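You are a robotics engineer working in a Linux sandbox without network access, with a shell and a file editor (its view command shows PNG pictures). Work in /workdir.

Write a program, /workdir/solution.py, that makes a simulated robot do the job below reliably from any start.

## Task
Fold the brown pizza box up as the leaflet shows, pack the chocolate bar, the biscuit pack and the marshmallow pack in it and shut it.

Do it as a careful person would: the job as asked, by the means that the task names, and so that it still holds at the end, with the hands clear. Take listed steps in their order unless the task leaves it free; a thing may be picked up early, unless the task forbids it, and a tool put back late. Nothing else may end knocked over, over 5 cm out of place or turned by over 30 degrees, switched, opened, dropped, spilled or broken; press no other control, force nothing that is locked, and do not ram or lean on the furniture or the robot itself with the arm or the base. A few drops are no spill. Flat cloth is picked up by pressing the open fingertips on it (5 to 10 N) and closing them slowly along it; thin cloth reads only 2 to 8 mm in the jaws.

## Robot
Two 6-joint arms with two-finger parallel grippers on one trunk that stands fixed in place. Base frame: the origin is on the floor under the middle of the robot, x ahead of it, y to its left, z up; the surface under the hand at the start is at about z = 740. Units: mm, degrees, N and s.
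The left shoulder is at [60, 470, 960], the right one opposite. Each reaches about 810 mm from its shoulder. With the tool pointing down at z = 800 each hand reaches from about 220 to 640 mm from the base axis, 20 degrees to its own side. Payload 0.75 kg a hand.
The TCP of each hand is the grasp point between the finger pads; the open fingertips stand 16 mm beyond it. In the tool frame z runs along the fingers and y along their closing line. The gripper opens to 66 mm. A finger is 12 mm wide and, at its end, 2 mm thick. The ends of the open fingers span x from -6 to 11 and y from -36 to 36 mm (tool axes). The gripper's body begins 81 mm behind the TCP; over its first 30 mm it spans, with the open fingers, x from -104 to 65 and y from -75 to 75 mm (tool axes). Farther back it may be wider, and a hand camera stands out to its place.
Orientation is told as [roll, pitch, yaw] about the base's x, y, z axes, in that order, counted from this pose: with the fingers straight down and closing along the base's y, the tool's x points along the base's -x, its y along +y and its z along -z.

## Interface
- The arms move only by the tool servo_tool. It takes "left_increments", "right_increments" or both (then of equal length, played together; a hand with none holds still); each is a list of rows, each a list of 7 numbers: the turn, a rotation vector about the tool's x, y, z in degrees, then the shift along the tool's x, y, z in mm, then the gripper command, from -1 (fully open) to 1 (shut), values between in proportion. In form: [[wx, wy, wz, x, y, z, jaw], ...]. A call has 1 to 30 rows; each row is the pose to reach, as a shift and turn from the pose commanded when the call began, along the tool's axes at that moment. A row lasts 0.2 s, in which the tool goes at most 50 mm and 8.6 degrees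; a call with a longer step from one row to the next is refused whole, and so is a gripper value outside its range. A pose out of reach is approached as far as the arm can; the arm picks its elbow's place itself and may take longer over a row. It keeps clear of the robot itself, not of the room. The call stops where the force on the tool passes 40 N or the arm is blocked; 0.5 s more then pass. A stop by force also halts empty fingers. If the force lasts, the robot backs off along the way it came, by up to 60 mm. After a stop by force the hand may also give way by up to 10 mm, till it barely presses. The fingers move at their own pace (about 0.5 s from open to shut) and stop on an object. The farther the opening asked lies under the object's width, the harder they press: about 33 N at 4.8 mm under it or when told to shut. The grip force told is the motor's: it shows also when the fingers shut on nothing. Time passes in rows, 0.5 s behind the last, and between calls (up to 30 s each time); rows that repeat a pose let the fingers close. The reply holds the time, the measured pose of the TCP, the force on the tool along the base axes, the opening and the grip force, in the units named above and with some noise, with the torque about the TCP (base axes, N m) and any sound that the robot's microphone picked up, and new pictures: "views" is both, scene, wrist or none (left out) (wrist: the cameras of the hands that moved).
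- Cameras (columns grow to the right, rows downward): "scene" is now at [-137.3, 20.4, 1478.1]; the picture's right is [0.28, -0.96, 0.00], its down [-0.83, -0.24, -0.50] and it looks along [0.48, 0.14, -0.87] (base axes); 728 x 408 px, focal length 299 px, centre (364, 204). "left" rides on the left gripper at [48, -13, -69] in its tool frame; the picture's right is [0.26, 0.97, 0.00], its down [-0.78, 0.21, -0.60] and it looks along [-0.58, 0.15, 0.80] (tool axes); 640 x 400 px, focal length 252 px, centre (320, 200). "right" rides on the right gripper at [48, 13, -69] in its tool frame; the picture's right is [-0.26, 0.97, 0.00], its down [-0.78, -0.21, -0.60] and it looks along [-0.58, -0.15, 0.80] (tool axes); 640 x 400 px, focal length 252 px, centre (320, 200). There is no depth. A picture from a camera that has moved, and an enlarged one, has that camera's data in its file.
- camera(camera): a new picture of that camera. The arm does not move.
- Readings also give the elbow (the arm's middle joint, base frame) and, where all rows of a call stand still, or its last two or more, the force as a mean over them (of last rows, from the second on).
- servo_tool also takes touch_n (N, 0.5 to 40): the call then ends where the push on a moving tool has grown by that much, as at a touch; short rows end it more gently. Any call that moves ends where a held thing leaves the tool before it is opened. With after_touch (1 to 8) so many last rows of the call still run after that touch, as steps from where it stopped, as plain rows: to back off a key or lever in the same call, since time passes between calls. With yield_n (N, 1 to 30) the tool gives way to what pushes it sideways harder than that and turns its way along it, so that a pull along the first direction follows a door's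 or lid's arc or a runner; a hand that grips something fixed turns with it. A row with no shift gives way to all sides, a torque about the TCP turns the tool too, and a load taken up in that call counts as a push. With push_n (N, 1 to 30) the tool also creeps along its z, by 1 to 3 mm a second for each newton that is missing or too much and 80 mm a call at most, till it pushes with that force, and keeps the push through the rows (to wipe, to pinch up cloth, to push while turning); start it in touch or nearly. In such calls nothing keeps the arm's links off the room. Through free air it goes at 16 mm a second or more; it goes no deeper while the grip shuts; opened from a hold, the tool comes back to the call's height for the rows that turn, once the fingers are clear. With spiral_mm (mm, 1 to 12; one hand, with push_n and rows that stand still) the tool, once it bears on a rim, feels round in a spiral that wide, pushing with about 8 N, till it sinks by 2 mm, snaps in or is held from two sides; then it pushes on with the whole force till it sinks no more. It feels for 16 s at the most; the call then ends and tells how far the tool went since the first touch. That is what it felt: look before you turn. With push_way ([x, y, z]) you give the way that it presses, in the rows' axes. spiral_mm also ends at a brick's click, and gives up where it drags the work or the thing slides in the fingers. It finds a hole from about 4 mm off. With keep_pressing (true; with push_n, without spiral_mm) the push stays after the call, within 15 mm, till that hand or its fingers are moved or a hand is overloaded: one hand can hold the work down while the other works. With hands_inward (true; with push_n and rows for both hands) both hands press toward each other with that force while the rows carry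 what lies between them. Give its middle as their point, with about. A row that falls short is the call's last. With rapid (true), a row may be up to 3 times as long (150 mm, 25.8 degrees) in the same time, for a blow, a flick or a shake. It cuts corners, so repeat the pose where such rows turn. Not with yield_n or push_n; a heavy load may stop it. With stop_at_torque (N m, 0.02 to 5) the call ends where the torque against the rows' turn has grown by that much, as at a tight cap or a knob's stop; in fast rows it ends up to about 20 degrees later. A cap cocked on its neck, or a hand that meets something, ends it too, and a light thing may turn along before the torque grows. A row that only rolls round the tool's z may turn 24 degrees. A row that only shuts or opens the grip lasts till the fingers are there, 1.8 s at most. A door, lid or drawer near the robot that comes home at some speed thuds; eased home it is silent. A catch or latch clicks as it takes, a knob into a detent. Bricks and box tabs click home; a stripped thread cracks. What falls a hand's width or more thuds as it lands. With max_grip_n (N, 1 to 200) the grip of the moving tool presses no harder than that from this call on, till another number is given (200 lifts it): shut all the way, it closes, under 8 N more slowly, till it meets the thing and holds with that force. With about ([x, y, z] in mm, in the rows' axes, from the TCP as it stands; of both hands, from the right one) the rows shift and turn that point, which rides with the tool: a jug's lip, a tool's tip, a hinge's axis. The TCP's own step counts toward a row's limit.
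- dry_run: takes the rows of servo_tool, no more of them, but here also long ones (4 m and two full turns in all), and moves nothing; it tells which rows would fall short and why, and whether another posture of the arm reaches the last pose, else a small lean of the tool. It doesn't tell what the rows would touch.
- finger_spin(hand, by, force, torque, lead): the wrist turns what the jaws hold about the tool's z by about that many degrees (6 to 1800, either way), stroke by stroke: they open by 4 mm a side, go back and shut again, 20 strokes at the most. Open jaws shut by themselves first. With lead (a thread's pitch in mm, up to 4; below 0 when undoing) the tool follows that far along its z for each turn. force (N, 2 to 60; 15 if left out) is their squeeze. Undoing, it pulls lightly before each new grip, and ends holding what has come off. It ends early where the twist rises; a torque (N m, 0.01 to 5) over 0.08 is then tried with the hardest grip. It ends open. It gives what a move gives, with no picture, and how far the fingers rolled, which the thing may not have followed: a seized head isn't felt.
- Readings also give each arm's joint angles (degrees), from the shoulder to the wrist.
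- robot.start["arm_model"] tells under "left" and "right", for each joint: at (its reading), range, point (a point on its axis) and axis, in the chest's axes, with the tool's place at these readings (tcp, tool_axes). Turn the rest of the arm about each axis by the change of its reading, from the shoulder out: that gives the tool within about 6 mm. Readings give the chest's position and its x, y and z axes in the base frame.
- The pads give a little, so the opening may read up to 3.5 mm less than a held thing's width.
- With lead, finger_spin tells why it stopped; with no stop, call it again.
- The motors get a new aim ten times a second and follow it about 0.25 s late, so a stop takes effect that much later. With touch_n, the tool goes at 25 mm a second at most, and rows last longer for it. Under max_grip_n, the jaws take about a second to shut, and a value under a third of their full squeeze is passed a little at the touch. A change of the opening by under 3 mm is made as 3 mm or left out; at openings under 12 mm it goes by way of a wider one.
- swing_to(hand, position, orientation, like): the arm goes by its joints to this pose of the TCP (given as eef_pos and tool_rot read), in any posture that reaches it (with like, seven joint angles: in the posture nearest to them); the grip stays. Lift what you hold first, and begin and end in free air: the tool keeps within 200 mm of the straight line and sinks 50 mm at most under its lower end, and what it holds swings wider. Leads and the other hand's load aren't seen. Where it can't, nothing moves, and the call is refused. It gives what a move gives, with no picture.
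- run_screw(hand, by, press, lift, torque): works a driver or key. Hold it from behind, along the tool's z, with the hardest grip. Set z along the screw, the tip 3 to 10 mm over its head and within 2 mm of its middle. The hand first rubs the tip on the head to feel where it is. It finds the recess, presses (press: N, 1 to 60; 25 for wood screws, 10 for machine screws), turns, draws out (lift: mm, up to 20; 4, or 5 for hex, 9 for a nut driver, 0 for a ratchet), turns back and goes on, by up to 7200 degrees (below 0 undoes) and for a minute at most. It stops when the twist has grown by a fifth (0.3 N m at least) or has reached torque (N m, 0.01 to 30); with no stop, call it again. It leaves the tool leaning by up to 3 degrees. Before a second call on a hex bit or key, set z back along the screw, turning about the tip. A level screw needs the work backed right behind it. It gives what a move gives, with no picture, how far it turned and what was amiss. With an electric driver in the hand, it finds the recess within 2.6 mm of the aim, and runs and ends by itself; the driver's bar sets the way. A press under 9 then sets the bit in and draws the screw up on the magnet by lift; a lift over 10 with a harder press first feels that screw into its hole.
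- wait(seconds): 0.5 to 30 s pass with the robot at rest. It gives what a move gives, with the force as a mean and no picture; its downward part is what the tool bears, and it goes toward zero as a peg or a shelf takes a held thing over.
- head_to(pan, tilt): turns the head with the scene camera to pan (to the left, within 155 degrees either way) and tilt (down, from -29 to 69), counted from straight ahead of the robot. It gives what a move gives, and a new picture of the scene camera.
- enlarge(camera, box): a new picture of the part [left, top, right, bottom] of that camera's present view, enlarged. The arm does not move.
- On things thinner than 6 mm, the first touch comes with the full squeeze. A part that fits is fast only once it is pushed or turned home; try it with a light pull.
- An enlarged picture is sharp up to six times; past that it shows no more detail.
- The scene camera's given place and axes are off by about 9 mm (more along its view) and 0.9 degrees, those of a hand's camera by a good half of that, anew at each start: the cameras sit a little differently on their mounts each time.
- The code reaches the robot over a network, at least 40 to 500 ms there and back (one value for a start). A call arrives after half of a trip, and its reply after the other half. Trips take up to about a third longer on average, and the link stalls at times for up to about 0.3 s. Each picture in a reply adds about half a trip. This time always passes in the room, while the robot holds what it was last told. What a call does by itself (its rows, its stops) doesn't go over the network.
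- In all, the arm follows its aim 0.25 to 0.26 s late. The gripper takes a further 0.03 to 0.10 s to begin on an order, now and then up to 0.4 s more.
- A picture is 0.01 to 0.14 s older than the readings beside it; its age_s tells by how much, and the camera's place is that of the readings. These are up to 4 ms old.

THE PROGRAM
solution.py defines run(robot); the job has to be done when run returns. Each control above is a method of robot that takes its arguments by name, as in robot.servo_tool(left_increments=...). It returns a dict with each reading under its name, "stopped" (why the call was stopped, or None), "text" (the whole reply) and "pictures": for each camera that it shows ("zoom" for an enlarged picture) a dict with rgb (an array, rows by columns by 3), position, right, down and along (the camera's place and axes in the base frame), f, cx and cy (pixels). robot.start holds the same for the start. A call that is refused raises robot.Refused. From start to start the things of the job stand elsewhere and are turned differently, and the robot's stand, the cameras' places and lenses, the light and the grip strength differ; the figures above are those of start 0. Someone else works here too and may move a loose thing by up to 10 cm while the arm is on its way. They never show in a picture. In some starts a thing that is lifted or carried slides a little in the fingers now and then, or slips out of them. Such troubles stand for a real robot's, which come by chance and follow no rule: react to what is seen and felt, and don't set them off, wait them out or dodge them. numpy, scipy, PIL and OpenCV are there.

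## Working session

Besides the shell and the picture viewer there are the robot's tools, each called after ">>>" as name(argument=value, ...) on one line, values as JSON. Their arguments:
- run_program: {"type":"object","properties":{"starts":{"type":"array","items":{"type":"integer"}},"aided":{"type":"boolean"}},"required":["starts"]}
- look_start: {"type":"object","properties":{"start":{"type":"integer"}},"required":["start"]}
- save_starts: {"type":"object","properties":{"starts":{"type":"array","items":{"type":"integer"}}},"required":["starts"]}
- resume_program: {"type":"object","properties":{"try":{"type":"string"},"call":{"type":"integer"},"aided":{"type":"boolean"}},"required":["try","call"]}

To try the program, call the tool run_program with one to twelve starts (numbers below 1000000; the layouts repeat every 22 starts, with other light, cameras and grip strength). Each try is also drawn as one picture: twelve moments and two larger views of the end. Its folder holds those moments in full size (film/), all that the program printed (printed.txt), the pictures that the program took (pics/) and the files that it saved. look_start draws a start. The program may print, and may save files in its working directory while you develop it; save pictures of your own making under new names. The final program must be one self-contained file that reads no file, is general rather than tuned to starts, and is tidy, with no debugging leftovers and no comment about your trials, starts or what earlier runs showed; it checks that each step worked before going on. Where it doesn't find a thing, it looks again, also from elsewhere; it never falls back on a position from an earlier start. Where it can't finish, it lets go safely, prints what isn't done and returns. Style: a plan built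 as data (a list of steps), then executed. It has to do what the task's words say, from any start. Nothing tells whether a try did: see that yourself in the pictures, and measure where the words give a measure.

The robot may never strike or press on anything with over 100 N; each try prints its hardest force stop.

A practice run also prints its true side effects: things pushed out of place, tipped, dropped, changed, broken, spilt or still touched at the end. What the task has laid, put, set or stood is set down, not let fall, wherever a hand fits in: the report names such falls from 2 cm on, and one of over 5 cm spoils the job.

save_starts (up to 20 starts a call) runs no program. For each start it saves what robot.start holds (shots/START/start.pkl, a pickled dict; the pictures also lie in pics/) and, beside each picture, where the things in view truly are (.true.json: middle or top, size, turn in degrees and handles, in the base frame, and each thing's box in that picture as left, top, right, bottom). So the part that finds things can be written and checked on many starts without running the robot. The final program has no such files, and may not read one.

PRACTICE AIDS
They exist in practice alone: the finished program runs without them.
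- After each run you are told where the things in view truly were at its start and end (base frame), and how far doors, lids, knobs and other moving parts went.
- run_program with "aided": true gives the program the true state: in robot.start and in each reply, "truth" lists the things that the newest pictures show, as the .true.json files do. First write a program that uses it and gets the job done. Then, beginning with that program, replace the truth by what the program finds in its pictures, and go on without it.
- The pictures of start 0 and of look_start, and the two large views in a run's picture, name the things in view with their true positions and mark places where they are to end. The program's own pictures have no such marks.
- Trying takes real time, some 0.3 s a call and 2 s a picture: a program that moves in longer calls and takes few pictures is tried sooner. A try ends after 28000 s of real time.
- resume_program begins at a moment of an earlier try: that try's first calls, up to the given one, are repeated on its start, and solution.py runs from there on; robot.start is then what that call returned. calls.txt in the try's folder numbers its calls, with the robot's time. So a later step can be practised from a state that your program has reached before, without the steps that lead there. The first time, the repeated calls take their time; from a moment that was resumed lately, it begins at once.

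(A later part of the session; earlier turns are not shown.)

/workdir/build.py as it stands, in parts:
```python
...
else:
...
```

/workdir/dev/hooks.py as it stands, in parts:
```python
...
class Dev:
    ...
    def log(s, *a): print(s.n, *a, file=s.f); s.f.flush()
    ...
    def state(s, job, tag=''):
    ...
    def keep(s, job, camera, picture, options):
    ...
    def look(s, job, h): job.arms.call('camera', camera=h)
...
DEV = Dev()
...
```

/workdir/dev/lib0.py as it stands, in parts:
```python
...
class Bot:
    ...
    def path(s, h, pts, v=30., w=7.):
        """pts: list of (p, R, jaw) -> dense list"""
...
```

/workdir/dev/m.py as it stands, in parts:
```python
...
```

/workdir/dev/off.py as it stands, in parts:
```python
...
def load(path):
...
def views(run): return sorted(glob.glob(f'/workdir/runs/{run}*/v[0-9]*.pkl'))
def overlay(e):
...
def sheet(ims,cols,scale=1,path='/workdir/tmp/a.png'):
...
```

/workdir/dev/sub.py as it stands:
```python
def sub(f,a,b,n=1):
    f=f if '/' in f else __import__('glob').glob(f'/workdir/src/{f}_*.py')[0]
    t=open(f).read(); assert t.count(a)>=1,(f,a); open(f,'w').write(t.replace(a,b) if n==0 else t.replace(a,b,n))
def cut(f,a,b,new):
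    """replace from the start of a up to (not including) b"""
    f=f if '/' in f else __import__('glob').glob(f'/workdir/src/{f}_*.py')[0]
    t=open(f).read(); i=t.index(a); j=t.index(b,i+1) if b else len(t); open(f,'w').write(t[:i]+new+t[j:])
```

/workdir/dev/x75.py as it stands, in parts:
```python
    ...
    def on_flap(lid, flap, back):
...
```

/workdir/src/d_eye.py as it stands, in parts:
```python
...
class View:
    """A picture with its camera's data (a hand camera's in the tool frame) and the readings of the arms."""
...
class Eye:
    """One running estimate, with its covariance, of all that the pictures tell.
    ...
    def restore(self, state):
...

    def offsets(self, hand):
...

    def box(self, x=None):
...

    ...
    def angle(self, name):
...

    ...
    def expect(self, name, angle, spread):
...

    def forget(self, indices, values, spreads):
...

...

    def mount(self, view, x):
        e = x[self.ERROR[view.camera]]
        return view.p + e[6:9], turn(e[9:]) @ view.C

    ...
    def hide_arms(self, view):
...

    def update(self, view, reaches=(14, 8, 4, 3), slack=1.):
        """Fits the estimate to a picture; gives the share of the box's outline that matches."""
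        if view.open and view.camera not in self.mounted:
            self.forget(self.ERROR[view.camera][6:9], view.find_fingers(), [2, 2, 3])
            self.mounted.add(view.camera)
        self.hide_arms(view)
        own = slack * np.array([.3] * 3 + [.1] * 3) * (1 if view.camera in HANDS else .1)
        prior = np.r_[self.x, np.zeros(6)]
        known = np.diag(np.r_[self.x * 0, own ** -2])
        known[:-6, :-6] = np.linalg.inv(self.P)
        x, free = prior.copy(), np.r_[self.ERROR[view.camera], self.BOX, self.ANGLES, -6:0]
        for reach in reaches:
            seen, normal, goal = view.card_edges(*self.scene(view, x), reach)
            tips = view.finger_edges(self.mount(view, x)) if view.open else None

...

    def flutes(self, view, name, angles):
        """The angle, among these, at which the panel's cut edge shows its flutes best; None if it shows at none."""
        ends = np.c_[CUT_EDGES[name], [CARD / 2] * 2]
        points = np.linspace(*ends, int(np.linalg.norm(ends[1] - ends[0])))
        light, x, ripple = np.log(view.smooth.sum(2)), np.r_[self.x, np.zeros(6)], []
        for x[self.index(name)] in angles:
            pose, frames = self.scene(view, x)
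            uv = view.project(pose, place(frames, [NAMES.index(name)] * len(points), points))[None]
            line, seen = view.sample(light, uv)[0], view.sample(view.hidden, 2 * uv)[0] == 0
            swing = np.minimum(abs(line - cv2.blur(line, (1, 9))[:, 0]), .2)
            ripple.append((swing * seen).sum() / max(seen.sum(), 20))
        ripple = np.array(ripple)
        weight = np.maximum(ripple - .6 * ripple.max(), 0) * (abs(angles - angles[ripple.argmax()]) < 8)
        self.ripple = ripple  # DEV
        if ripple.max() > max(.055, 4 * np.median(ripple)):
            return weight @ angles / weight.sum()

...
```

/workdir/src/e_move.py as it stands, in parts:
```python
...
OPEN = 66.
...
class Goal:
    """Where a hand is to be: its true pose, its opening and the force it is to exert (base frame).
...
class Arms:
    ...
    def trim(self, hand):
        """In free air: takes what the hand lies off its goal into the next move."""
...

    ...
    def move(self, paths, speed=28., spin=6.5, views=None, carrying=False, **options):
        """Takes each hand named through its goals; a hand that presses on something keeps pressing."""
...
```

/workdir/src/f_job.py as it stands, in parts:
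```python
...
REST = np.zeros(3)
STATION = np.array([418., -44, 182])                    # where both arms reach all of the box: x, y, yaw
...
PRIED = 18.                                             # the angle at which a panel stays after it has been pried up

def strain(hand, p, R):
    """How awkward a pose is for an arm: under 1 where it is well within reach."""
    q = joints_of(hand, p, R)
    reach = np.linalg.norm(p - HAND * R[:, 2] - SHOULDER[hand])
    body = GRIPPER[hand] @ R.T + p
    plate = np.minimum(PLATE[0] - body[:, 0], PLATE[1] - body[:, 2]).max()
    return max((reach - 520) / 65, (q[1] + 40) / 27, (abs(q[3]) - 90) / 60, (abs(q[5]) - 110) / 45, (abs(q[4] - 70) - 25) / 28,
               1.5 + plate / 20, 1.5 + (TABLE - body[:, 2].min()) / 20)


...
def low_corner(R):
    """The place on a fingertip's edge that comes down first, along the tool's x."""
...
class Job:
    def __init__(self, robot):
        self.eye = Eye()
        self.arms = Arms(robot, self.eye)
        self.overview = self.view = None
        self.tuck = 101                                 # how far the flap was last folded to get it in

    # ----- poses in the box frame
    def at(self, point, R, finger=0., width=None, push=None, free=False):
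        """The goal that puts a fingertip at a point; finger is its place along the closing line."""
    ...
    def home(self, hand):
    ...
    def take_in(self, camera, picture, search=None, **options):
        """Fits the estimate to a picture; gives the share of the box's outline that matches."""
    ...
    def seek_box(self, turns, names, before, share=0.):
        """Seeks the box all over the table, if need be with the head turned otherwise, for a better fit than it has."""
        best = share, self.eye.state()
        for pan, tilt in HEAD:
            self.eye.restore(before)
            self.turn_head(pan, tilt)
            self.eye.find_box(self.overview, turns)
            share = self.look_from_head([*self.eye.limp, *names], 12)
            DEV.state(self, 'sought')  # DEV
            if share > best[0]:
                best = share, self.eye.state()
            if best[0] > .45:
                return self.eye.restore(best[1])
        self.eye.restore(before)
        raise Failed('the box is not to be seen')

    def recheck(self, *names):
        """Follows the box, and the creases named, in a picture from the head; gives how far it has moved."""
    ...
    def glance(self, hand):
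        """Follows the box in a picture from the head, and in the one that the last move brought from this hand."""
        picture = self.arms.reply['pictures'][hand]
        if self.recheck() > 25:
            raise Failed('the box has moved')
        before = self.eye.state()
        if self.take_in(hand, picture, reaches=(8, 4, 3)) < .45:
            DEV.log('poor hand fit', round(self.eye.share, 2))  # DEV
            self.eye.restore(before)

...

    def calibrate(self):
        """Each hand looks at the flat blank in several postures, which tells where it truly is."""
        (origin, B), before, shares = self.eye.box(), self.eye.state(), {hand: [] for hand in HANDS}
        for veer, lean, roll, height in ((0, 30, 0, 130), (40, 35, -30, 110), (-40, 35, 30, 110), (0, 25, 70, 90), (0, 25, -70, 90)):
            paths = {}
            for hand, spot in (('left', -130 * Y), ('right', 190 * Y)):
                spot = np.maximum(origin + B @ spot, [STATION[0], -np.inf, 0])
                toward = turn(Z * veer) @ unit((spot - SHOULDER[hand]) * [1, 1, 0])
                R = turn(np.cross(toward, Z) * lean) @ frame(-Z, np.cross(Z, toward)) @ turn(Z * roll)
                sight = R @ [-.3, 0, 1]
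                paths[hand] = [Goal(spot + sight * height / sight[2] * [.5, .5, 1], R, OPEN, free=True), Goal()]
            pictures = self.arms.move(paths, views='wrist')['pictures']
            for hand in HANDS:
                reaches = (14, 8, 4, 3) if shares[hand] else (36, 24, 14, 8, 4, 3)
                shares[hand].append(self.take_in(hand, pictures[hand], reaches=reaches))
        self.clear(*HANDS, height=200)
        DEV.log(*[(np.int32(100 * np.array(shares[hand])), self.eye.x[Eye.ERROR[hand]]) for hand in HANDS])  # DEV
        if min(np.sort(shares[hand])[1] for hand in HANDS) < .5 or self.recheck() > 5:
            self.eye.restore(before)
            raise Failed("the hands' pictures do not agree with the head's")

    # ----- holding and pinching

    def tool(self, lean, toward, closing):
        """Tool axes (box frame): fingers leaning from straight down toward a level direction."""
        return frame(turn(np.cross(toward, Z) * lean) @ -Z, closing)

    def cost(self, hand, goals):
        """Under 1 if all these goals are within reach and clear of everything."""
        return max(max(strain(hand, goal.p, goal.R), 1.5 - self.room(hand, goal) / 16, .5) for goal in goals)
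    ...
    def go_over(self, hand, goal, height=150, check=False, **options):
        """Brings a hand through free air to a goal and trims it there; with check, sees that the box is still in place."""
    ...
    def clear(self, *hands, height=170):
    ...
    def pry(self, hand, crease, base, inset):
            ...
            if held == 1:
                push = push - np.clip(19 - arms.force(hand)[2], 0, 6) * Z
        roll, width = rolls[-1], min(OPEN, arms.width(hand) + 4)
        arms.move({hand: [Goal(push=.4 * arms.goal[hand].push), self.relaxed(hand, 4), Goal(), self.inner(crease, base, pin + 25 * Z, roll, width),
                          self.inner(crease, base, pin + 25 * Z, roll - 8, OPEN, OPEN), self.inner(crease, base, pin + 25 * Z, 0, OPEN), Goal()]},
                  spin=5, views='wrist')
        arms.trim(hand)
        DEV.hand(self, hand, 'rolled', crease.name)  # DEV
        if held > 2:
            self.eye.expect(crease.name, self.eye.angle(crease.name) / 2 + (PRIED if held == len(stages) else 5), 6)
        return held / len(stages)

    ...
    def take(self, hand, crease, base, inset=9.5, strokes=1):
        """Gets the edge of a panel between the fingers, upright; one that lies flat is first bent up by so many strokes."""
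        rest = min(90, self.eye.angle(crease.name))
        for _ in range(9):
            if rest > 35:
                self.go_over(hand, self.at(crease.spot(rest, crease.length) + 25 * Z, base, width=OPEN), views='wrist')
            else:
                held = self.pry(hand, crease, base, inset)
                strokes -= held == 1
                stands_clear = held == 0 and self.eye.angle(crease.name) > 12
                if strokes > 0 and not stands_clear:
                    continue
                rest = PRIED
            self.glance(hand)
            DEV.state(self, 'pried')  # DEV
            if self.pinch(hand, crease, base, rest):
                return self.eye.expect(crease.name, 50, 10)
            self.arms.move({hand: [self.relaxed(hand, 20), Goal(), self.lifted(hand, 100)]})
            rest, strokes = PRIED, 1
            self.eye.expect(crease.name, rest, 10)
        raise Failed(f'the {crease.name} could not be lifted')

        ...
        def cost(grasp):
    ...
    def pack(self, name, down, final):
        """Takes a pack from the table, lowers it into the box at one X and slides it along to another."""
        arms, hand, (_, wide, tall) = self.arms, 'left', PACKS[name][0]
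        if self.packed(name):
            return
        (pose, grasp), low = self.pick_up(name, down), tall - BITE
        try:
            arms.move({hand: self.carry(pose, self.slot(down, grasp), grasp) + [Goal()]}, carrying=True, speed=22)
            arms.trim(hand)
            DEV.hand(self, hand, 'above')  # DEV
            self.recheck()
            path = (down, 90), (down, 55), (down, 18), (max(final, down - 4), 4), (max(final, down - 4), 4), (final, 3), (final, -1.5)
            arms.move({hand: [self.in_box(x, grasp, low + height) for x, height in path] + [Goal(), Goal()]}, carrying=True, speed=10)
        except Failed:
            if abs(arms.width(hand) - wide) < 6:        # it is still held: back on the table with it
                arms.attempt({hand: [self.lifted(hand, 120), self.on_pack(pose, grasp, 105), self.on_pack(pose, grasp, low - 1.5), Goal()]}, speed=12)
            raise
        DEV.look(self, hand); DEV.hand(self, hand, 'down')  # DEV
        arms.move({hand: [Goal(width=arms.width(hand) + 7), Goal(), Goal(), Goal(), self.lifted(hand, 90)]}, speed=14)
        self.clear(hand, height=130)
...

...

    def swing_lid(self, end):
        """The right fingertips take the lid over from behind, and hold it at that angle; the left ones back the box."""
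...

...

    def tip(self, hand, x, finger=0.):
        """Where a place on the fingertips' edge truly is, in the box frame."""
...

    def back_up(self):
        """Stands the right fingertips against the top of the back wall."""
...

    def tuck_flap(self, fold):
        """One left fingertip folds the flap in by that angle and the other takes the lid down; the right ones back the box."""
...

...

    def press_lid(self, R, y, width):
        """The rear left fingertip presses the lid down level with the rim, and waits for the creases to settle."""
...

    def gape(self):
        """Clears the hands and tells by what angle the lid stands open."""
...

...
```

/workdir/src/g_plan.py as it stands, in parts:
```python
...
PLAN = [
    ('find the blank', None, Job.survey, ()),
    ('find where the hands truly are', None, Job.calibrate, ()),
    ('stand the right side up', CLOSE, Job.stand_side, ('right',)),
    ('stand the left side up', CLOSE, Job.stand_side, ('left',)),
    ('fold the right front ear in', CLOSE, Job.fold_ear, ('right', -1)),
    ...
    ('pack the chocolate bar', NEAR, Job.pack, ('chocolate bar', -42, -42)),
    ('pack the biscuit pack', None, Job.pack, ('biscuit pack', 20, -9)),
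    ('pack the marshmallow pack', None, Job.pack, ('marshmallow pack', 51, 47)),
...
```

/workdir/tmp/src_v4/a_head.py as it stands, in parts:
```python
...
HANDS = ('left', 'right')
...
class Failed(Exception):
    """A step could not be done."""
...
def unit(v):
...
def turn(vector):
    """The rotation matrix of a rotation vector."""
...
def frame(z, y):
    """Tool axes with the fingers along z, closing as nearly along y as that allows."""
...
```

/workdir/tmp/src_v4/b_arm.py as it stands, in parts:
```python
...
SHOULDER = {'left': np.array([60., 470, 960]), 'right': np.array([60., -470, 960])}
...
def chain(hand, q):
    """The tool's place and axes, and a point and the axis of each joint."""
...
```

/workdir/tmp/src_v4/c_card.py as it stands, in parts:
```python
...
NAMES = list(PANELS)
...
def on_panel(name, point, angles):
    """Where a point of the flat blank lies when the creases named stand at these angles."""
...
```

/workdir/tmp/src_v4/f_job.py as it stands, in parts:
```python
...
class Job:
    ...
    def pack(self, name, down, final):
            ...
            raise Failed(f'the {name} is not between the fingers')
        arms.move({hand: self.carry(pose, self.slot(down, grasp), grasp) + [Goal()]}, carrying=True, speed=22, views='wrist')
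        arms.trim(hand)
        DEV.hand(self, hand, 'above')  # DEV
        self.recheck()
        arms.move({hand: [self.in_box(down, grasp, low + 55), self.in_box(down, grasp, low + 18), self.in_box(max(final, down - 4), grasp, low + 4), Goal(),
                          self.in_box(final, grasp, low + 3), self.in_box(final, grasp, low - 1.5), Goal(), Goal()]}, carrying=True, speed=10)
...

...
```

```bash
cd /workdir; cat > tmp/q.py <<'E'
import sys; sys.path.insert(0,'/workdir/dev')
from off import *
ims=[]
for run,n in (('074_start28',208),('074_start28',221),('074_start26',445),('074_start27',337),('074_start32',250),('074_start36',112)):
    d,e,v=load(f'/workdir/runs/{run}/v{n:03d}_'+[h for h in HANDS if os.path.exists(f'/workdir/runs/{run}/v{n:03d}_{h}.pkl')][0]+'.pkl')
    e.hide_arms(v); e.last=v,np.r_[e.x,np.zeros(6)],[],[]; ims.append(overlay(e))
    b=e.state(); s=e.update(v,reaches=(8,4,3)); n1=v.expected; e.restore(b); s2=e.update(v,reaches=(24,14,8,4,3)); print(run,n,round(s,2),n1,round(s2,2),e.x[30:33]-b[0][30:33])
sheet(ims,3,.6)
E
python3 tmp/q.py
```

```text
074_start28 208 0.01 159 0.01 [-0.  0.  0.]
074_start28 221 0.01 91 0.01 [-0.  0.  0.]
074_start26 445 0.0 40 0.0 [0. 0. 0.]
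074_start27 337 0.04 46 0.04 [-0. -0. -0.]
074_start32 250 0.08 63 0.08 [-0.  0. -0.]
074_start36 112 0.03 35 0.06 [-0.1 -0.   0. ]
```

View /workdir/tmp/a.png

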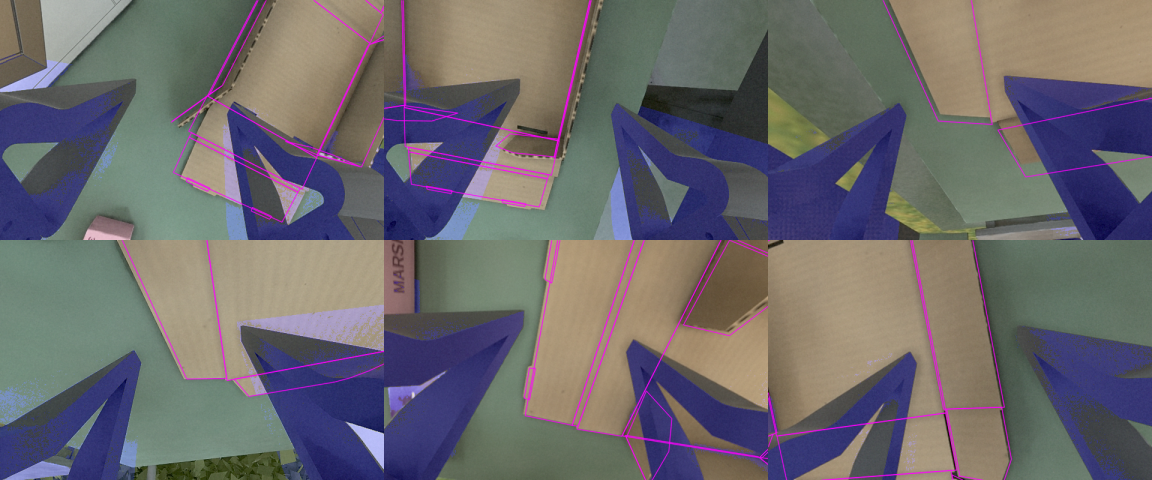

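```bash
cd /workdir; cat > tmp/loc.py <<'E'
import sys; sys.path.insert(0,'/workdir/dev')
from off import *
from multiprocessing import Pool
import re
def one(a):
    f,step=a; d,e,v=load(f)
    if not d['options'].get('reaches')==(8,4,3): return
    h=v.camera; T=d['things']
    for k in NAMES[1:]:
        if k in T: e.expect(k,T[k]['now'],1)
    p0,R0=chain(h,v.q[h]+e.offsets(h))[:2]; B=e.box()[1]
    i=e.ERROR[h][:6]; e.P[i,i]+=np.square([.4,.4,.4,1,1,1]); o=e.offsets(h).copy()
    s=e.update(v,reaches=(20,12,8,4,3)); p1,R1=chain(h,v.q[h]+e.offsets(h))[:2]
    return f.split('/')[-2][-2:],step,h,int(f.split('/')[-1][1:4]),s,B.T@(p1-p0),e.offsets(h)-o,v.q[h],v.expected
if __name__=='__main__':
    jobs=[]
    for r in sorted(glob.glob('/workdir/runs/074*')):
        marks=[(int(m[1]),int(m[2])) for m in re.finditer(r'(\d+) == (\d+)',open(r+'/log.txt').read())]
        for f in sorted(glob.glob(r+'/v*_left.pkl')+glob.glob(r+'/v*_right.pkl')):
            n=int(f.split('/')[-1][1:4]); jobs.append((f,[k for m,k in marks if m<n][-1]))
    with Pool(8) as P: out=[o for o in P.map(one,jobs) if o]
    pickle.dump(out,open('/workdir/tmp/loc.pkl','wb'))
    for step in range(18):
        for h in HANDS:
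            o=[x for x in out if x[1]==step and x[2]==h]
            if o:
                g=[x for x in o if x[4]>.6]; first={}
                for x in g: first.setdefault(x[0],x)
                D=np.array([x[5] for x in first.values()]); Q=np.array([x[6] for x in first.values()])
                print(step,h,len(g),'/',len(o),'mean',D.mean(0),'sd',D.std(0),'max',abs(D).max(0),'dq',Q.mean(0))
E
OMP_NUM_THREADS=1 python3 tmp/loc.py; nproc
```

```text
2 right 35 / 35 mean [ 0.   0.5 -0.2] sd [1.  0.8 0.2] max [1.8 1.6 0.5] dq [-0.  -0.   0.  -0.1  0.  -0. ]
3 right 40 / 40 mean [-0.7  0.4  0.5] sd [0.6 0.7 0.5] max [1.4 1.7 1.6] dq [-0.  -0.  -0.  -0.1 -0.   0. ]
4 left 10 / 10 mean [-0.2 -0.5 -0.7] sd [2.  1.  1.4] max [5.9 2.8 4.6] dq [ 0.   0.1  0.  -0.  -0.  -0.2]
4 right 10 / 10 mean [ 0.2  0.2 -0.8] sd [0.5 0.8 0.8] max [1.  1.5 2. ] dq [ 0.   0.1  0.   0.  -0.1  0. ]
5 left 10 / 10 mean [-0.8 -0.4 -1.2] sd [1.7 0.7 1.4] max [5.8 1.3 3.1] dq [ 0.   0.1  0.   0.1 -0.3  0.1]
5 right 10 / 10 mean [-0.5  0.6  0.5] sd [0.4 0.9 0.6] max [1.6 2.6 1.5] dq [-0.1 -0.  -0.1 -0.   0.1 -0.1]
6 left 10 / 10 mean [-0.8 -0.5 -0.1] sd [2.3 0.5 0.8] max [7.4 1.2 2.1] dq [ 0.1  0.   0.   0.  -0.  -0.1]
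6 right 10 / 10 mean [ 0.6  0.4 -0.7] sd [0.4 0.8 0.6] max [1.2 1.5 1.6] dq [ 0.   0.1  0.1 -0.1 -0.  -0. ]
7 left 10 / 10 mean [-1.2 -1.4  0.7] sd [1.6 0.7 1.1] max [5.8 2.7 2.5] dq [ 0.2 -0.1 -0.   0.2  0.1  0. ]
7 right 10 / 10 mean [-0.4  0.2 -0.1] sd [0.4 1.2 0.7] max [1.3 2.  1.1] dq [-0.   0.  -0.  -0.  -0.1 -0. ]
8 left 49 / 49 mean [0.3 0.9 0.5] sd [0.7 0.7 0.5] max [2.3 2.6 1.4] dq [-0.1 -0.  -0.  -0.1 -0.1 -0.1]
10 right 21 / 21 mean [ 0.1 -1.4 -0. ] sd [0.7 0.7 0.3] max [1.2 2.2 0.5] dq [ 0.2  0.  -0.   0.2 -0.  -0.1]
11 right 30 / 30 mean [ 0.2 -1.  -1.1] sd [0.7 0.9 0.2] max [1.4 2.8 1.4] dq [ 0.1  0.1  0.   0.1 -0.2  0.1]
12 right 24 / 24 mean [ 0.4 -0.1 -0.2] sd [0.5 0.7 0.1] max [1.2 1.2 0.4] dq [ 0.   0.   0.   0.1  0.  -0.1]
13 right 9 / 10 mean [ 0.9 -0.5  0.8] sd [0.5 0.4 0.7] max [2.  1.2 2.1] dq [-0.  -0.   0.1  0.2  0.3  0.2]
2
```

```bash
cd /workdir; for d in runs/074*; do grep "array(" $d/log.txt | head -2 | sed 's/array//g; s/dtype=int32//g; s/  */ /g; s/\[ /[/g' | cut -c1-230; done; python3 - <<'E'
import pickle,numpy as np
np.set_printoptions(precision=1,suppress=True)
for x in pickle.load(open('/workdir/tmp/loc.pkl','rb')):
    if x[0]=='28' and x[2]=='left': print(x[1],x[3],round(x[4],2),x[5],x[6],np.int32(x[7]))
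E
```

```text
9 (([95, 97, 93, 93, 95], ), ([0. , 0.4, -0.2, 3. , 2.3, -2.7, -1.4, -2. , -0.1, 0. , 0. , -0.2])) (([100, 97, 95, 100, 97], ), ([-0.4, 0. , -0.3, 3.8, -0.7, 3.3, -0.9, -2. , -0.5, -0.3, -0.2, 0.5]))
9 (([51, 61, 82, 84, 76], ), ([-0.3, 0.1, -0.2, 0.9, -0.8, 0.5, 3.4, 2.3, 4.3, 0.5, -0. , -0.1])) (([68, 80, 90, 77, 88], ), ([-1. , 0.3, -0.6, 1.6, 0.8, 0.3, 10.1, -2.2, -11.2, 0.1, 0.1, -0.1]))
9 (([97, 97, 93, 91, 97], ), ([-1.4, 0. , -0. , 3. , -2.3, 0.9, 5.1, 1.7, -6.8, 0.1, 0.1, -0. ])) (([90, 96, 87, 97, 97], ), ([-0.3, 0. , -0.2, 0.5, 0.5, -1.9, -2.1, 2.9, 1. , -1. , 0.1, 0. ]))
9 (([96, 91, 91, 89, 89], ), ([1. , -0.4, 0.1, -3.1, -0.4, 1. , 3.4, 2.4, -7.2, 0.2, 0.1, -0.1])) (([93, 92, 94, 90, 96], ), ([-1. , -0.2, 0.3, 1.2, -0.4, -1.8, 2.4, 2.1, 5.6, -0.3, -0.3, -0.2]))
9 (([64, 59, 75, 79, 49], ), ([0.3, -0.2, -0.6, -0.8, 3.3, 1.6, 4.3, 4.1, -7.5, -0.3, 0.8, -0.2])) (([86, 98, 71, 97, 96], ), ([-1.6, 0.3, -0.1, 1.7, 1.2, 0.3, 4.5, 0.1, -1.2, -0.3, 0. , -0.1]))
9 (([97, 95, 94, 98, 86], ), ([-1.1, -0.1, 0.3, 3.4, -1.6, 0.3, -8.3, 3.7, 5.6, 0.1, -0.4, 0.1])) (([94, 89, 86, 90, 97], ), ([-0. , 0.1, -0.2, 0.9, -0.9, -0.1, -2.6, -1.5, -2.3, 0.3, -0.2, 0.2]))
9 (([97, 100, 90, 98, 92], ), ([0.4, 0.5, -0.1, 3.9, 2.7, -1.6, -4.2, 0.3, 3.5, 0.5, -0.3, -0.4])) (([100, 91, 68, 73, 95], ), ([2.4, 0.6, -0.7, -2.7, -2.1, 2.3, -4.1, -3. , 5. , -0.1, 0.2, 0.1]))
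9 (([93, 71, 97, 93, 92], ), ([0.1, 0.1, -0.3, 0.5, 0.1, -2.1, 6.6, 1.1, -5.1, 0.2, -0.4, -0.1])) (([90, 94, 100, 100, 96], ), ([0.7, 0.2, -0.2, -1. , -1.3, -3.3, -6.6, 1.8, 2.1, -0. , 0.1, -0. ]))
9 (([94, 92, 91, 89, 93], ), ([0.5, -0.1, -0.1, -1.7, -0.8, 1.8, 5.5, -2.7, 1.7, 0.1, 0.3, 0.1])) (([82, 96, 88, 98, 97], ), ([1.4, 0.5, -0.7, -4.5, 0.9, 0.5, 3.6, -1.9, 5.8, -0.2, 0. , 0.3]))
9 (([98, 95, 90, 92, 98], ), ([0.2, -0. , -0.2, -1. , -1.3, -5.1, -1.2, -2.9, -1.1, 0. , -0.3, -0.1])) (([95, 86, 93, 100, 88], ), ([0.6, 0.3, -0.2, -2.6, -1.2, -0.3, 7.5, 2.2, -12.9, -0.3, 0.2, 0. ]))
4 192 0.89 [-5.9 -2.8 -4.6] [ 0.8  0.6 -0.  -0.  -0.5  0.6] [-55 -54  92 -10  37  40]
5 208 0.82 [-5.8  0.3  1.3] [ 0.   0.1 -0.2  0.2 -1.5  0.9] [ -31  -32   58  -34   40 -116]
6 221 0.78 [-7.4  0.7  2.1] [ 0.4 -0.  -0.2  0.5 -1.1  0. ] [ -58  -43   74  -11   35 -139]
7 252 0.93 [-5.8 -2.7  2.5] [ 0.3 -0.2 -0.2  0.6 -0.5  1.1] [ -35  -22   42  -47   49 -104]
8 292 0.88 [-0.3  2.6  0.9] [-0.1 -0.  -0.1 -0.  -0.4  0. ] [-48 -42  84  25  35 -67]
8 308 0.83 [0.3 2.8 0.3] [-0.2  0.  -0.1 -0.1 -0.4  0.1] [-48 -42  83  25  35 -67]
```

```bash
cd /workdir; cat > tmp/cal.py <<'E'
import sys; sys.path.insert(0,'/workdir/dev')
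from off import *
from multiprocessing import Pool
def one(r):
    fs=[f for f in views(r) if int(f.split('/')[-1][1:4])<=9]
    L=[load(f) for f in fs]; k=[i for i,(d,e,v) in enumerate(L) if v.camera!='scene'][0]
    e=L[k][1]; first=e.state(); out=[]
    hands=[l for l in L[k:] if l[2].camera!='scene']; head=L[k-1][2]
    for p in range(3):
        if p:
            e.P=Eye().P; e.forget(e.BOX,e.x[e.BOX],[20,20,4])
            e.update(head,reaches=(8,4,3))
        sh={h:[] for h in HANDS}
        for d,_,v in (hands if p%2==0 else hands[::-1]):
            sh[v.camera].append(int(100*e.update(v,reaches=(14,8,4,3) if sh[v.camera] or p else (36,24,14,8,4,3))))
        T=d['things']['brown pizza box']
        out.append(f"{r[-2:]} {p} {sh['left']} {sh['right']} L{e.x[6:12]} R{e.x[18:24]} S{e.x[:3]} {e.x[30:32]-T['centre'][:2]}")
    return out
if __name__=='__main__':
    with Pool(2) as P:
        for o in P.map(one,['074_start28','074_start25','074_start32','074_start23']): print('\n'.join(o))
E
OMP_NUM_THREADS=1 python3 tmp/cal.py | sed 's/  */ /g; s/\[ /[/g; s/,//g'
```

```text
28 0 [64 59 75 79 49] [86 98 71 97 96] L[0.3 -0.2 -0.6 -0.8 3.3 1.6] R[-1.6 0.3 -0.1 1.7 1.2 0.3] S[-4. 10.5 -5. ] [1. -3.9]
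28 1 [72 90 89 97 94] [95 97 98 97 89] L[0.5 -0.1 -0.1 -0.9 3.2 1.6] R[-0.8 0. 0.2 1.8 1.2 0.1] S[-3.6 19.6 -8.8] [-6.4 0.8]
28 2 [100 99 91 93 94] [98 98 98 97 97] L[0.4 -0.2 0.1 -1. 3.2 1.5] R[-0.6 0. 0.3 1.8 1.2 0.3] S[-5.1 22.6 -9.7] [-8.6 1.1]
25 0 [51 61 82 84 76] [68 80 90 77 88] L[-0.3 0.1 -0.2 0.9 -0.8 0.5] R[-1. 0.3 -0.6 1.6 0.8 0.3] S[1.6 8.9 27.5] [3.7 -0.5]
25 1 [77 85 79 65 51] [83 82 90 80 55] L[-0.1 0.2 -0.3 0.8 -0.8 1. ] R[-1. 0.4 -0.7 1.5 0.9 0.5] S[0.2 10. 28.5] [3.9 -0.1]
25 2 [51 61 82 85 76] [82 80 85 70 82] L[-0.3 0.3 -0.5 0.8 -0.7 0.8] R[-0.9 0.4 -0.7 1.5 0.9 0.7] S[0.6 10.3 28.6] [3.8 -1.5]
32 0 [97 100 90 98 92] [100 91 68 73 95] L[0.4 0.5 -0.1 3.9 2.7 -1.6] R[2.4 0.6 -0.7 -2.7 -2.1 2.3] S[0.9 5.4 10.1] [1.5 9.1]
32 1 [94 99 88 93 93] [100 77 74 88 100] L[0.2 0.3 0.3 4.1 2.5 -2.3] R[2.6 0.6 -0.7 -2.8 -1.9 2.3] S[4. 9.2 9.3] [-0.5 8.7]
32 2 [98 99 92 98 92] [100 90 66 72 95] L[0.3 0.2 0.5 4. 2.6 -2.1] R[2.7 0.7 -0.8 -2.8 -2. 2.3] S[3.2 10.3 9.2] [-0.7 10.4]
23 0 [95 97 93 93 95] [100 97 95 100 97] L[0. 0.4 -0.2 3. 2.3 -2.7] R[-0.4 0. -0.3 3.8 -0.7 3.3] S[0.6 1. 3.8] [-1.6 7.8]
23 1 [97 95 97 97 100] [97 98 91 99 87] L[0.2 0.5 -0.4 3.1 2.3 -2.3] R[-0.5 0.2 -0.7 3.8 -0.6 3.3] S[-0.2 11.9 3.2] [0.6 9.8]
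23 2 [94 97 93 93 97] [100 97 92 98 100] L[0.1 0.5 -0.5 3.1 2.3 -2.4] R[-0.5 0.2 -0.6 3.8 -0.6 3.2] S[0.6 16.7 3.2] [-0.1 8.4]
```

```bash
cd /workdir; ls runs/074_start25/fit00* | tr '\n' ' '; python3 dev/m.py 074_start25 2 0.75 fit003_scene fit004_left fit005_left fit004_right
```

```text
runs/074_start25/fit003_scene.jpg runs/074_start25/fit004_left.jpg runs/074_start25/fit004_right.jpg runs/074_start25/fit005_left.jpg runs/074_start25/fit005_right.jpg runs/074_start25/fit006_left.jpg runs/074_start25/fit006_right.jpg runs/074_start25/fit007_left.jpg runs/074_start25/fit007_right.jpg runs/074_start25/fit008_left.jpg runs/074_start25/fit008_right.jpg 
```

View /workdir/tmp/a.png

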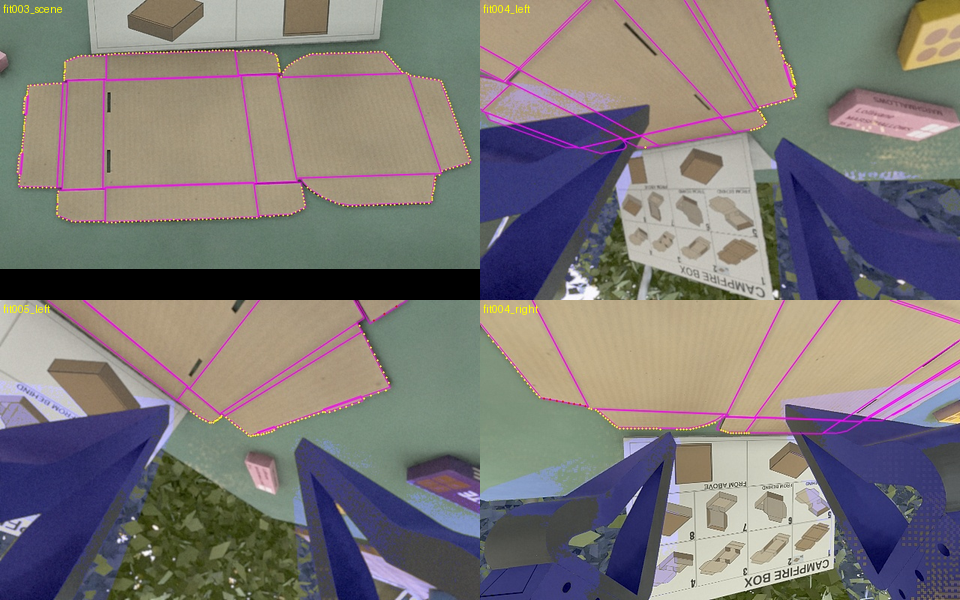

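```bash
cd /workdir; cat > tmp/loc2.py <<'E'
import sys; sys.path.insert(0,'/workdir/dev')
from off import *
from multiprocessing import Pool
REF={(x[0],x[3],x[2]):x for x in pickle.load(open('/workdir/tmp/loc.pkl','rb'))}
def one(key):
    r,n,h=key; d,e,v=load(f'/workdir/runs/074_start{r}/v{n:03d}_{h}.pkl')
    p0=chain(h,v.q[h]+e.offsets(h))[0]; B=e.box()[1]; step=REF[key][1]
    name={2:'right side',3:'left side',8:'inner',10:'flap',11:'left wing',12:'right wing'}.get(step)
    if name and e.angle(name)>2: e.expect(name,e.angle(name),8)
    i=e.ERROR[h][:6]; e.P[i,i]+=np.square([.15,.15,.15,.4,.4,.4])
    s=e.update(v,reaches=(14,8,4,3)); p1=chain(h,v.q[h]+e.offsets(h))[0]
    return key,step,s,B.T@(p1-p0)*(s>.45)-REF[key][5],REF[key][5],name and (round(e.angle(name)),d['things'][name]['now'])
if __name__=='__main__':
    with Pool(2) as P: out=P.map(one,[k for k in REF if REF[k][4]>.6])
    E=np.array([o[3] for o in out]); E0=np.array([o[4] for o in out]); print(len(out),'rms new',np.sqrt((E**2).mean(0)),'old',np.sqrt((E0**2).mean(0)),'poor',sum(o[2]<.45 for o in out))
    for o in sorted(out,key=lambda o:-np.linalg.norm(o[3]))[:12]: print(o[0],o[1],round(o[2],2),o[3],o[4],o[5])
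E
OMP_NUM_THREADS=1 python3 tmp/loc2.py
```

```text
288 rms new [0.4 0.8 0.6] old [1.  1.  0.9] poor 4
('28', 192, 'left') 4 0.8 [ 2.2 -1.   3. ] [-5.9 -2.8 -4.6] None
('23', 336, 'left') 8 0.55 [ 0.  -3.4 -0.4] [ 0.6  1.1 -0.4] (23, 32.7)
('23', 349, 'left') 8 0.5 [-0.7 -3.3  0.3] [ 1.   0.9 -0.9] (23, 32.7)
('23', 361, 'left') 8 0.52 [-0.  -3.1 -0.3] [ 0.9  0.8 -0.4] (22, 32.7)
('23', 325, 'left') 8 0.54 [-0.2 -3.1  0.1] [ 0.8  0.7 -0.8] (21, 32.7)
('23', 294, 'left') 8 0.54 [ 0.1 -2.9 -0.5] [ 0.6  0.6 -0.2] (21, 32.7)
('27', 249, 'left') 5 0.89 [-0.3  0.5  2.7] [-0.2 -0.7 -3.1] None
('42', 311, 'left') 8 0.48 [ 0.9 -2.2 -1.4] [0.  0.1 1. ] (18, 27.8)
('42', 296, 'left') 8 0.51 [ 0.5 -2.2 -1.2] [0.2 0.1 0.8] (20, 27.9)
('42', 284, 'left') 8 0.52 [ 0.8 -2.  -1.3] [ 0.  -0.2  0.9] (17, 27.5)
('42', 321, 'left') 8 0.52 [ 0.2 -2.3 -1. ] [ 0.4 -0.1  0.6] (21, 28.0)
('28', 221, 'left') 6 0.75 [ 2.2  0.  -1. ] [-7.4  0.7  2.1] None
```

```bash
cd /workdir
cat > tmp/e.py <<'E'
import sys; sys.path.insert(0,'/workdir/dev')
from sub import *
# calibration in passes
cut('f','    def calibrate(self):','    # ----- holding and pinching','''    def calibrate(self):
        """Each hand looks at the flat blank in several postures, which tells where it truly is."""
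        (origin, B), before, views = self.eye.box(), self.eye.state(), []
        for veer, lean, roll, height in ((0, 30, 0, 130), (40, 35, -30, 110), (-40, 35, 30, 110), (0, 25, 70, 90), (0, 25, -70, 90)):
            paths = {}
            for hand, spot in (('left', -130 * Y), ('right', 190 * Y)):
                spot = np.maximum(origin + B @ spot, [STATION[0], -np.inf, 0])
                toward = turn(Z * veer) @ unit((spot - SHOULDER[hand]) * [1, 1, 0])
                R = turn(np.cross(toward, Z) * lean) @ frame(-Z, np.cross(Z, toward)) @ turn(Z * roll)
                sight = R @ [-.3, 0, 1]
                paths[hand] = [Goal(spot + sight * height / sight[2] * [.5, .5, 1], R, OPEN, free=True), Goal()]
            reply = self.arms.move(paths, views='wrist')
            if DEV.fake: continue  # DEV
            for hand in HANDS: DEV.keep(self, hand, reply['pictures'][hand], {})  # DEV
            views += [View(hand, reply['pictures'][hand], reply) for hand in HANDS]
        self.clear(*HANDS, height=200)
        if DEV.fake: return  # DEV
        shares = self.eye.calibrate(views)
        DEV.log('calibrated', np.int32(100 * shares.T).tolist(), *[self.eye.offsets(hand) for hand in HANDS])  # DEV
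        if np.sort(shares, 0)[1].min() < .5 or self.recheck() > 5:
            self.eye.restore(before)
            raise Failed("the hands' pictures do not agree with the head's")

''')
sub('d','''    def flutes(self, view, name, angles):''','''    def calibrate(self, views):
        """Fits pictures from the two hands in turn, three times over; gives their shares, a column for each hand."""
        spread = self.P.copy()
        for k, view in enumerate(views):
            self.update(view, (14, 8, 4, 3) if k > 1 else (36, 24, 14, 8, 4, 3))
        for order in (-1, 1):
            self.P = spread.copy()
            shares = [self.update(view) for view in views[::order]]
        return np.reshape(shares, (-1, 2))

    def flutes(self, view, name, angles):''')
sub('d','''    def mount(self, view, x):''','''    def slacken(self, hand):
        """Allows for an arm's joint offsets having changed with its posture."""
        joints = self.ERROR[hand][:6]
        self.P[joints, joints] += np.square([.15, .15, .15, .4, .4, .4])

    def mount(self, view, x):''')
sub('d',', slack=1.):','):')
sub('d','own = slack * np.array','own = np.array')
sub('f','''        if self.take_in(hand, picture, reaches=(8, 4, 3)) < .45:
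''','''        self.eye.slacken(hand)
        pose = self.arms.pose(hand)[0]  # DEV
        if self.take_in(hand, picture) < .6:
''')
sub('f','''            self.eye.restore(before)

    def gauge''','''            self.eye.restore(before)
        if np.linalg.norm(self.arms.pose(hand)[0] - pose) > 2: DEV.log('hand off', hand, self.eye.box()[1].T @ (self.arms.pose(hand)[0] - pose), round(self.eye.share, 2))  # DEV

    def gauge''')
# pry bookkeeping
sub('f','''        if held > 2:
            self.eye.expect(crease.name, self.eye.angle(crease.name) / 2 + (PRIED if held == len(stages) else 5), 6)
''','''        if held > 1:
            self.eye.expect(crease.name, min(30, self.eye.angle(crease.name) + (15 if held == len(stages) else 9)), 7)
''')
sub('f','''        rest = min(90, self.eye.angle(crease.name))
        for _ in range(9):''','''        rest, done = min(90, self.eye.angle(crease.name)), 0
        for _ in range(9):''')
sub('f','''                strokes -= held == 1
                stands_clear = held == 0 and self.eye.angle(crease.name) > 12
                if strokes > 0 and not stands_clear:
                    continue''','''                done += 1 if held == 1 or done >= 1 else .34 * (held > .3)
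                stands_clear = held == 0 and self.eye.angle(crease.name) > 12
                if done < strokes and not stands_clear:
                    continue''')
sub('f','rest, strokes = PRIED, 1','rest, done, strokes = PRIED, 0, 1')
# packing
sub('f','''carrying=True, speed=22)
            arms.trim(hand)
            DEV.hand(self, hand, 'above')  # DEV
            self.recheck()
''','''carrying=True, speed=22, views='wrist')
            arms.trim(hand)
            DEV.hand(self, hand, 'above')  # DEV
            self.glance(hand)
''')
sub('g',"('biscuit pack', 20, -9)","('biscuit pack', 20, -7)")
# the lid
cut('f','    def swing_lid(self, end):','    def tip(self, hand','''    def swing_lid(self):
        """The right fingertips take the lid over from behind and hold it half shut; the left ones back the box.
        A lid that is creased already is first pushed next to its crease, so that its wings pass over the ears."""
        arms, hand, R = self.arms, 'right', self.tool(45, Y, -Y)
        self.go_over('left', self.at(np.array([0, -120, 30]), R, width=0), height=110, check=True)
        arms.move({'left': [self.at(np.array([0, -100, 28]), R), Goal()]}, speed=6)

        def pushing(style, back, lid, radius, off=0.):
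            (steep, side), L = style, turn(X * (back + lid))
            R = self.tool(np.interp(back + lid, (70, 150), (steep, 35)), -Y, side * X)
            corner = 8.5 * np.clip(8 * R[:, 0] @ L[:, 2], -1, 1)
            point = on_panel('lid', (0, 147.5 + radius + corner * np.sign(R[2, 0]), -off), dict(back=back, lid=lid))
            return self.at(point - R[:, 0] * (2.5 + corner - low_corner(R)), R, width=OPEN)
        back, lid = self.eye.angle('back'), self.eye.angle('lid')
        radius, low = 25 if lid > 25 else 130, back + lid < 80
        start, upright, end = (back, lid, radius), (88, max(8, lid), radius), (90, 62, 130)
        beyond = back, lid, 215 if low else radius, 16
        style = min(product((50, 56, 62), (1, -1)), key=lambda style: self.cost(
            hand, [pushing(style, *pose) for pose in (beyond, (*start, 16), upright, end)]) - style[0] / 200)
        DEV.log('style', style, np.array(start))  # DEV
        self.go_over(hand, pushing(style, *beyond), height=200 if back + lid < 50 else 270)
        path = (*start, 16), *np.linspace(start, upright, 10), *np.linspace(upright, end, 12)
        arms.move({hand: [pushing(style, *pose) for pose in path] + [Goal(), Goal()]}, speed=14)
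        DEV.hand(self, hand, 'over', 'back', 'lid', 'flap', 'right wing', 'left wing')  # DEV
        self.eye.expect('back', 88, 3)
        self.eye.expect('lid', 64, 4)
        self.eye.expect('flap', self.eye.angle('flap'), 2)
        arms.move({'left': [self.at(np.array([0, -140, 55]), R), self.at(np.array([0, -150, 150]), R)]})
        self.recheck()
        DEV.state(self, 'swung')  # DEV
        if abs(self.slope() - 62) > 10:
            raise Failed('the lid has not come over')

    def slope(self):
        """How far the lid has come over from upright; 90 when it is shut."""
        return self.eye.angle('back') + self.eye.angle('lid') - 90

''')
cut('f','    def tuck_flap(self, fold):','    def press_lid(','''    def on_flap(self, slope, flap, radius, off=0.):
        back = min(90, self.eye.angle('back'))
        return on_panel('flap', (0, 331 + radius, -off), dict(back=back, lid=slope + 90 - back, flap=flap))

    def guiding(self, pose, rest, shift=REST, down=0.):
        """The goal that has the front left fingertip on the flap, pushing against its spring."""
        push = turn(X * (90 + pose[0] + pose[1])) @ Z * max(0, pose[1] - rest) * .16 - down * Z
        return self.at(self.on_flap(*pose) + shift, self.tool(45, Y, -Y), STRADDLE / 2, STRADDLE, push)

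    def catch_flap(self):
        """A left fingertip takes the lid over by its flap, and the right ones go to the back wall; gives the pose reached."""
        rest = self.eye.angle('flap')
        first, last = (self.slope(), rest, 27), (self.slope() + 4, rest + 10, 27)
        self.go_over('left', self.guiding((*first, 20), rest), height=160)
        self.arms.move({'left': [self.guiding(first, rest), self.guiding(last, rest), Goal()]}, speed=6)
        DEV.look(self, 'left'); DEV.hand(self, 'left', 'taken', 'back', 'lid', 'flap')  # DEV
        self.back_up()
        return last

    def tuck_flap(self, pose):
        """The fingertip folds the flap in, slowly lest it slide off, and leads it down behind the front wall."""
        arms, hand, rest, shift = self.arms, 'left', pose[1] - 10, REST
        self.eye.expect('back', min(86.5, self.eye.angle('back')), 2)
        for goal, rows in TUCK:
            goal = max(goal[0], min(self.slope(), 80) - 1), *goal[1:]
            goals = [self.guiding(step, rest, shift, 2 * (goal[0] > 75)) for step in np.linspace(pose, goal, rows + 1)[1:]]
            arms.move({hand: goals + [Goal(), Goal()], 'right': [Goal(push=-goal.push * [1, 1, 0]) for goal in goals]}, speed=6)
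            DEV.look(self, hand); DEV.hand(self, hand, f'guided {shift}', 'back', 'lid', 'flap', 'right wing', 'left wing')  # DEV
            pose, shift = goal, np.clip(shift + self.on_flap(*goal) - self.tip(hand, 2.5, STRADDLE / 2), -9, 9)
            if goal[0] < 76:
                self.eye.expect('lid', goal[0] + 91 - self.eye.angle('back'), 4)
                self.eye.expect('flap', goal[1] - 6, 8)
                self.recheck()
                DEV.state(self)  # DEV
                if self.slope() > goal[0] + 7.5:
                    raise Failed('the flap has slid from under the fingertip')
        top = self.tip(hand, 2.5, -STRADDLE / 2)
        path = [self.at(top, self.tool(lean, Y, -Y), -w / 2, w, -2 * Z) for lean, w in ((38, 36), (31, 36), (25, 39), (22, 45), (22, 52), (22, 58))]
        arms.move({hand: path + [Goal()], 'right': [Goal(push=REST)]}, spin=4)
        DEV.look(self, hand); DEV.hand(self, hand, 'rolled', 'back', 'lid', 'flap', 'right wing', 'left wing')  # DEV
        self.press_lid(self.tool(22, Y, -Y), min(top[1], -62), 58)
        arms.move({'right': [Goal(arms.goal['right'].p + self.eye.box()[1] @ Y * 20)]})

''')
cut('f','    def gape(self):',None,'''    def inspect_lid(self):
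        self.clear(*HANDS)
        for name in ('back', 'lid', 'flap'):
            self.eye.expect(name, 90, 3)
        self.recheck('back', 'lid')
        DEV.state(self)  # DEV

    def shut(self):
        """Swings the lid over, tucks its flap in and presses it home."""
        if self.slope() < 76:
            self.eye.expect('flap', min(56, self.eye.angle('flap')), 8)
            self.recheck('flap')
            self.swing_lid()
            self.tuck_flap(self.catch_flap())
            self.inspect_lid()
        if 76 <= self.slope() < 87:
            R = self.tool(22, Y, -Y)
            self.go_over('left', self.at(np.array([0, -66, 105]), R, width=0), check=True)
            self.press_lid(R, -66, 0)
            self.inspect_lid()
        if self.slope() < 85:
            raise Failed('the lid does not stay shut')
''')
sub('f','''        self.tuck = 101                                 # how far the flap was last folded to get it in
''','')
sub('f','''

def strain(''','''STRADDLE = 35.                                          # the opening with which the fingers span the flap's crease
# The way of the flap into the box: the lid's slope, the flap's angle and the fingertip's place on it; rows to get there.
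TUCK = [((66.5, 80, 27), 12), ((68, 92, 27), 14), ((69.5, 103, 27), 16), ((74, 104, 26), 10),
        ((77, 104, 25), 5), ((80, 104, 25), 5), ((83, 104, 24), 5)]


def strain(''')
E
python3 tmp/e.py; cat > dev/x77.py <<'E'
def experiment(job):
    job.tuck_flap((64.5, 64, 24)); job.inspect_lid()
PLAN[:] = [('x', None, experiment, ())]
TRIES = 1
E
python3 build.py dev/all.py; K=1 python3 dev/fake2.py 11 | tail -8;  python3 build.py dev/x77.py 074_start33 s503
```

```text
start 11 calls 462 pics 160 s 751 1r:far592 1
resume 074_start33 call 503
```

>>> resume_program(try="074_start33", call=503, aided=true)

```text
start 33: the program ran to its end; ended at 1378 s after 34 calls; force stops 0; side effects: none; picture: runs/077_start33/film.png
truly, at the start (base frame, mm): brown pizza box middle [438.0, -28.0, 741.0], turned 166.0 degrees; chocolate bar middle [262.0, 233.0, 748.0], turned -74.0 degrees; brown pizza box inside top [438.0, -30.0, 743.0], turned 166.0 degrees; biscuit pack middle [394.0, 261.0, 751.0], turned -110.0 degrees; marshmallow pack middle [570.0, 266.0, 751.0], turned 161.0 degrees; brown pizza box right side middle [325.0, 1.0, 741.0], turned to 0.0 degrees (shut 90.0, open 0.0); brown pizza box right back ear middle [295.0, -117.0, 741.0], turned to 0.0 degrees (shut 90.0, open 0.0); brown pizza box back wall middle [408.0, -147.0, 741.0], turned to -0.0 degrees (shut 90.0, open 0.0); brown pizza box right front ear middle [356.0, 120.0, 741.0], turned to -0.0 degrees (shut 90.0, open 0.0); brown pizza box front wall middle [469.0, 90.0, 741.0], turned to -0.0 degrees (shut 90.0, open 0.0); brown pizza box wall top middle [476.0, 118.0, 741.0], turned to 0.0 degrees (shut 90.0, open 0.0); brown pizza box left side middle [552.0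, -58.0, 741.0], turned to 0.0 degrees (shut 90.0, open 0.0); brown pizza box right lid wing middle [274.0, -237.0, 741.0], turned to 0.0 degrees (shut 90.0, open 0.0); brown pizza box left back ear middle [521.0, -175.0, 741.0], turned to 0.0 degrees (shut 90.0, open 0.0); brown pizza box inner wall middle [483.0, 146.0, 741.0], turned to 0.0 degrees (shut 90.0, open 0.0); brown pizza box lid middle [379.0, -260.0, 741.0], turned to -0.0 degrees (shut 90.0, open 0.0)
truly, at the end (base frame, mm): brown pizza box middle [420.0, -42.0, 741.0], turned 178.0 degrees; brown pizza box wall top middle [423.0, 51.0, 793.0], turned to 84.0 degrees (shut 90.0, open 0.0); brown pizza box back wall middle [417.0, -140.0, 767.0], turned to 87.7 degrees (shut 90.0, open 0.0); brown pizza box front wall middle [423.0, 55.0, 767.0], turned to 89.5 degrees (shut 90.0, open 0.0); brown pizza box inner wall middle [423.0, 48.0, 768.0], turned to 95.2 degrees (shut 90.0, open 0.0); brown pizza box lid flap middle [423.0, 43.0, 767.0], turned to 86.1 degrees (shut 90.0, open 0.0)
truly, parts that move: brown pizza box right side turns from 90 (shut) to 0 (open) degrees: 0 at the start, 0 to 89.4 on the way, 89.4 at the end; brown pizza box right back ear turns from 90 (shut) to 0 (open) degrees: 0 at the start, 0 to 89.7 on the way, 89.7 at the end; brown pizza box back wall turns from 90 (shut) to 0 (open) degrees: -0 at the start, -0 to 89.4 on the way, 87.7 at the end; brown pizza box right front ear turns from 90 (shut) to 0 (open) degrees: -0 at the start, -0 to -0 on the way, -0 at the end; brown pizza box front wall turns from 90 (shut) to 0 (open) degrees: -0 at the start, -0 to 89.5 on the way, 89.5 at the end; brown pizza box wall top turns from 90 (shut) to 0 (open) degrees: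 0 at the start, 0 to 84 on the way, 84 at the end; brown pizza box left side turns from 90 (shut) to 0 (open) degrees: 0 at the start, 0 to 89.4 on the way, 89.4 at the end; brown pizza box right lid wing turns from 90 (shut) to 0 (open) degrees: 0 at the start, 0 to 95.1 on the way, 94.5 at the end
```

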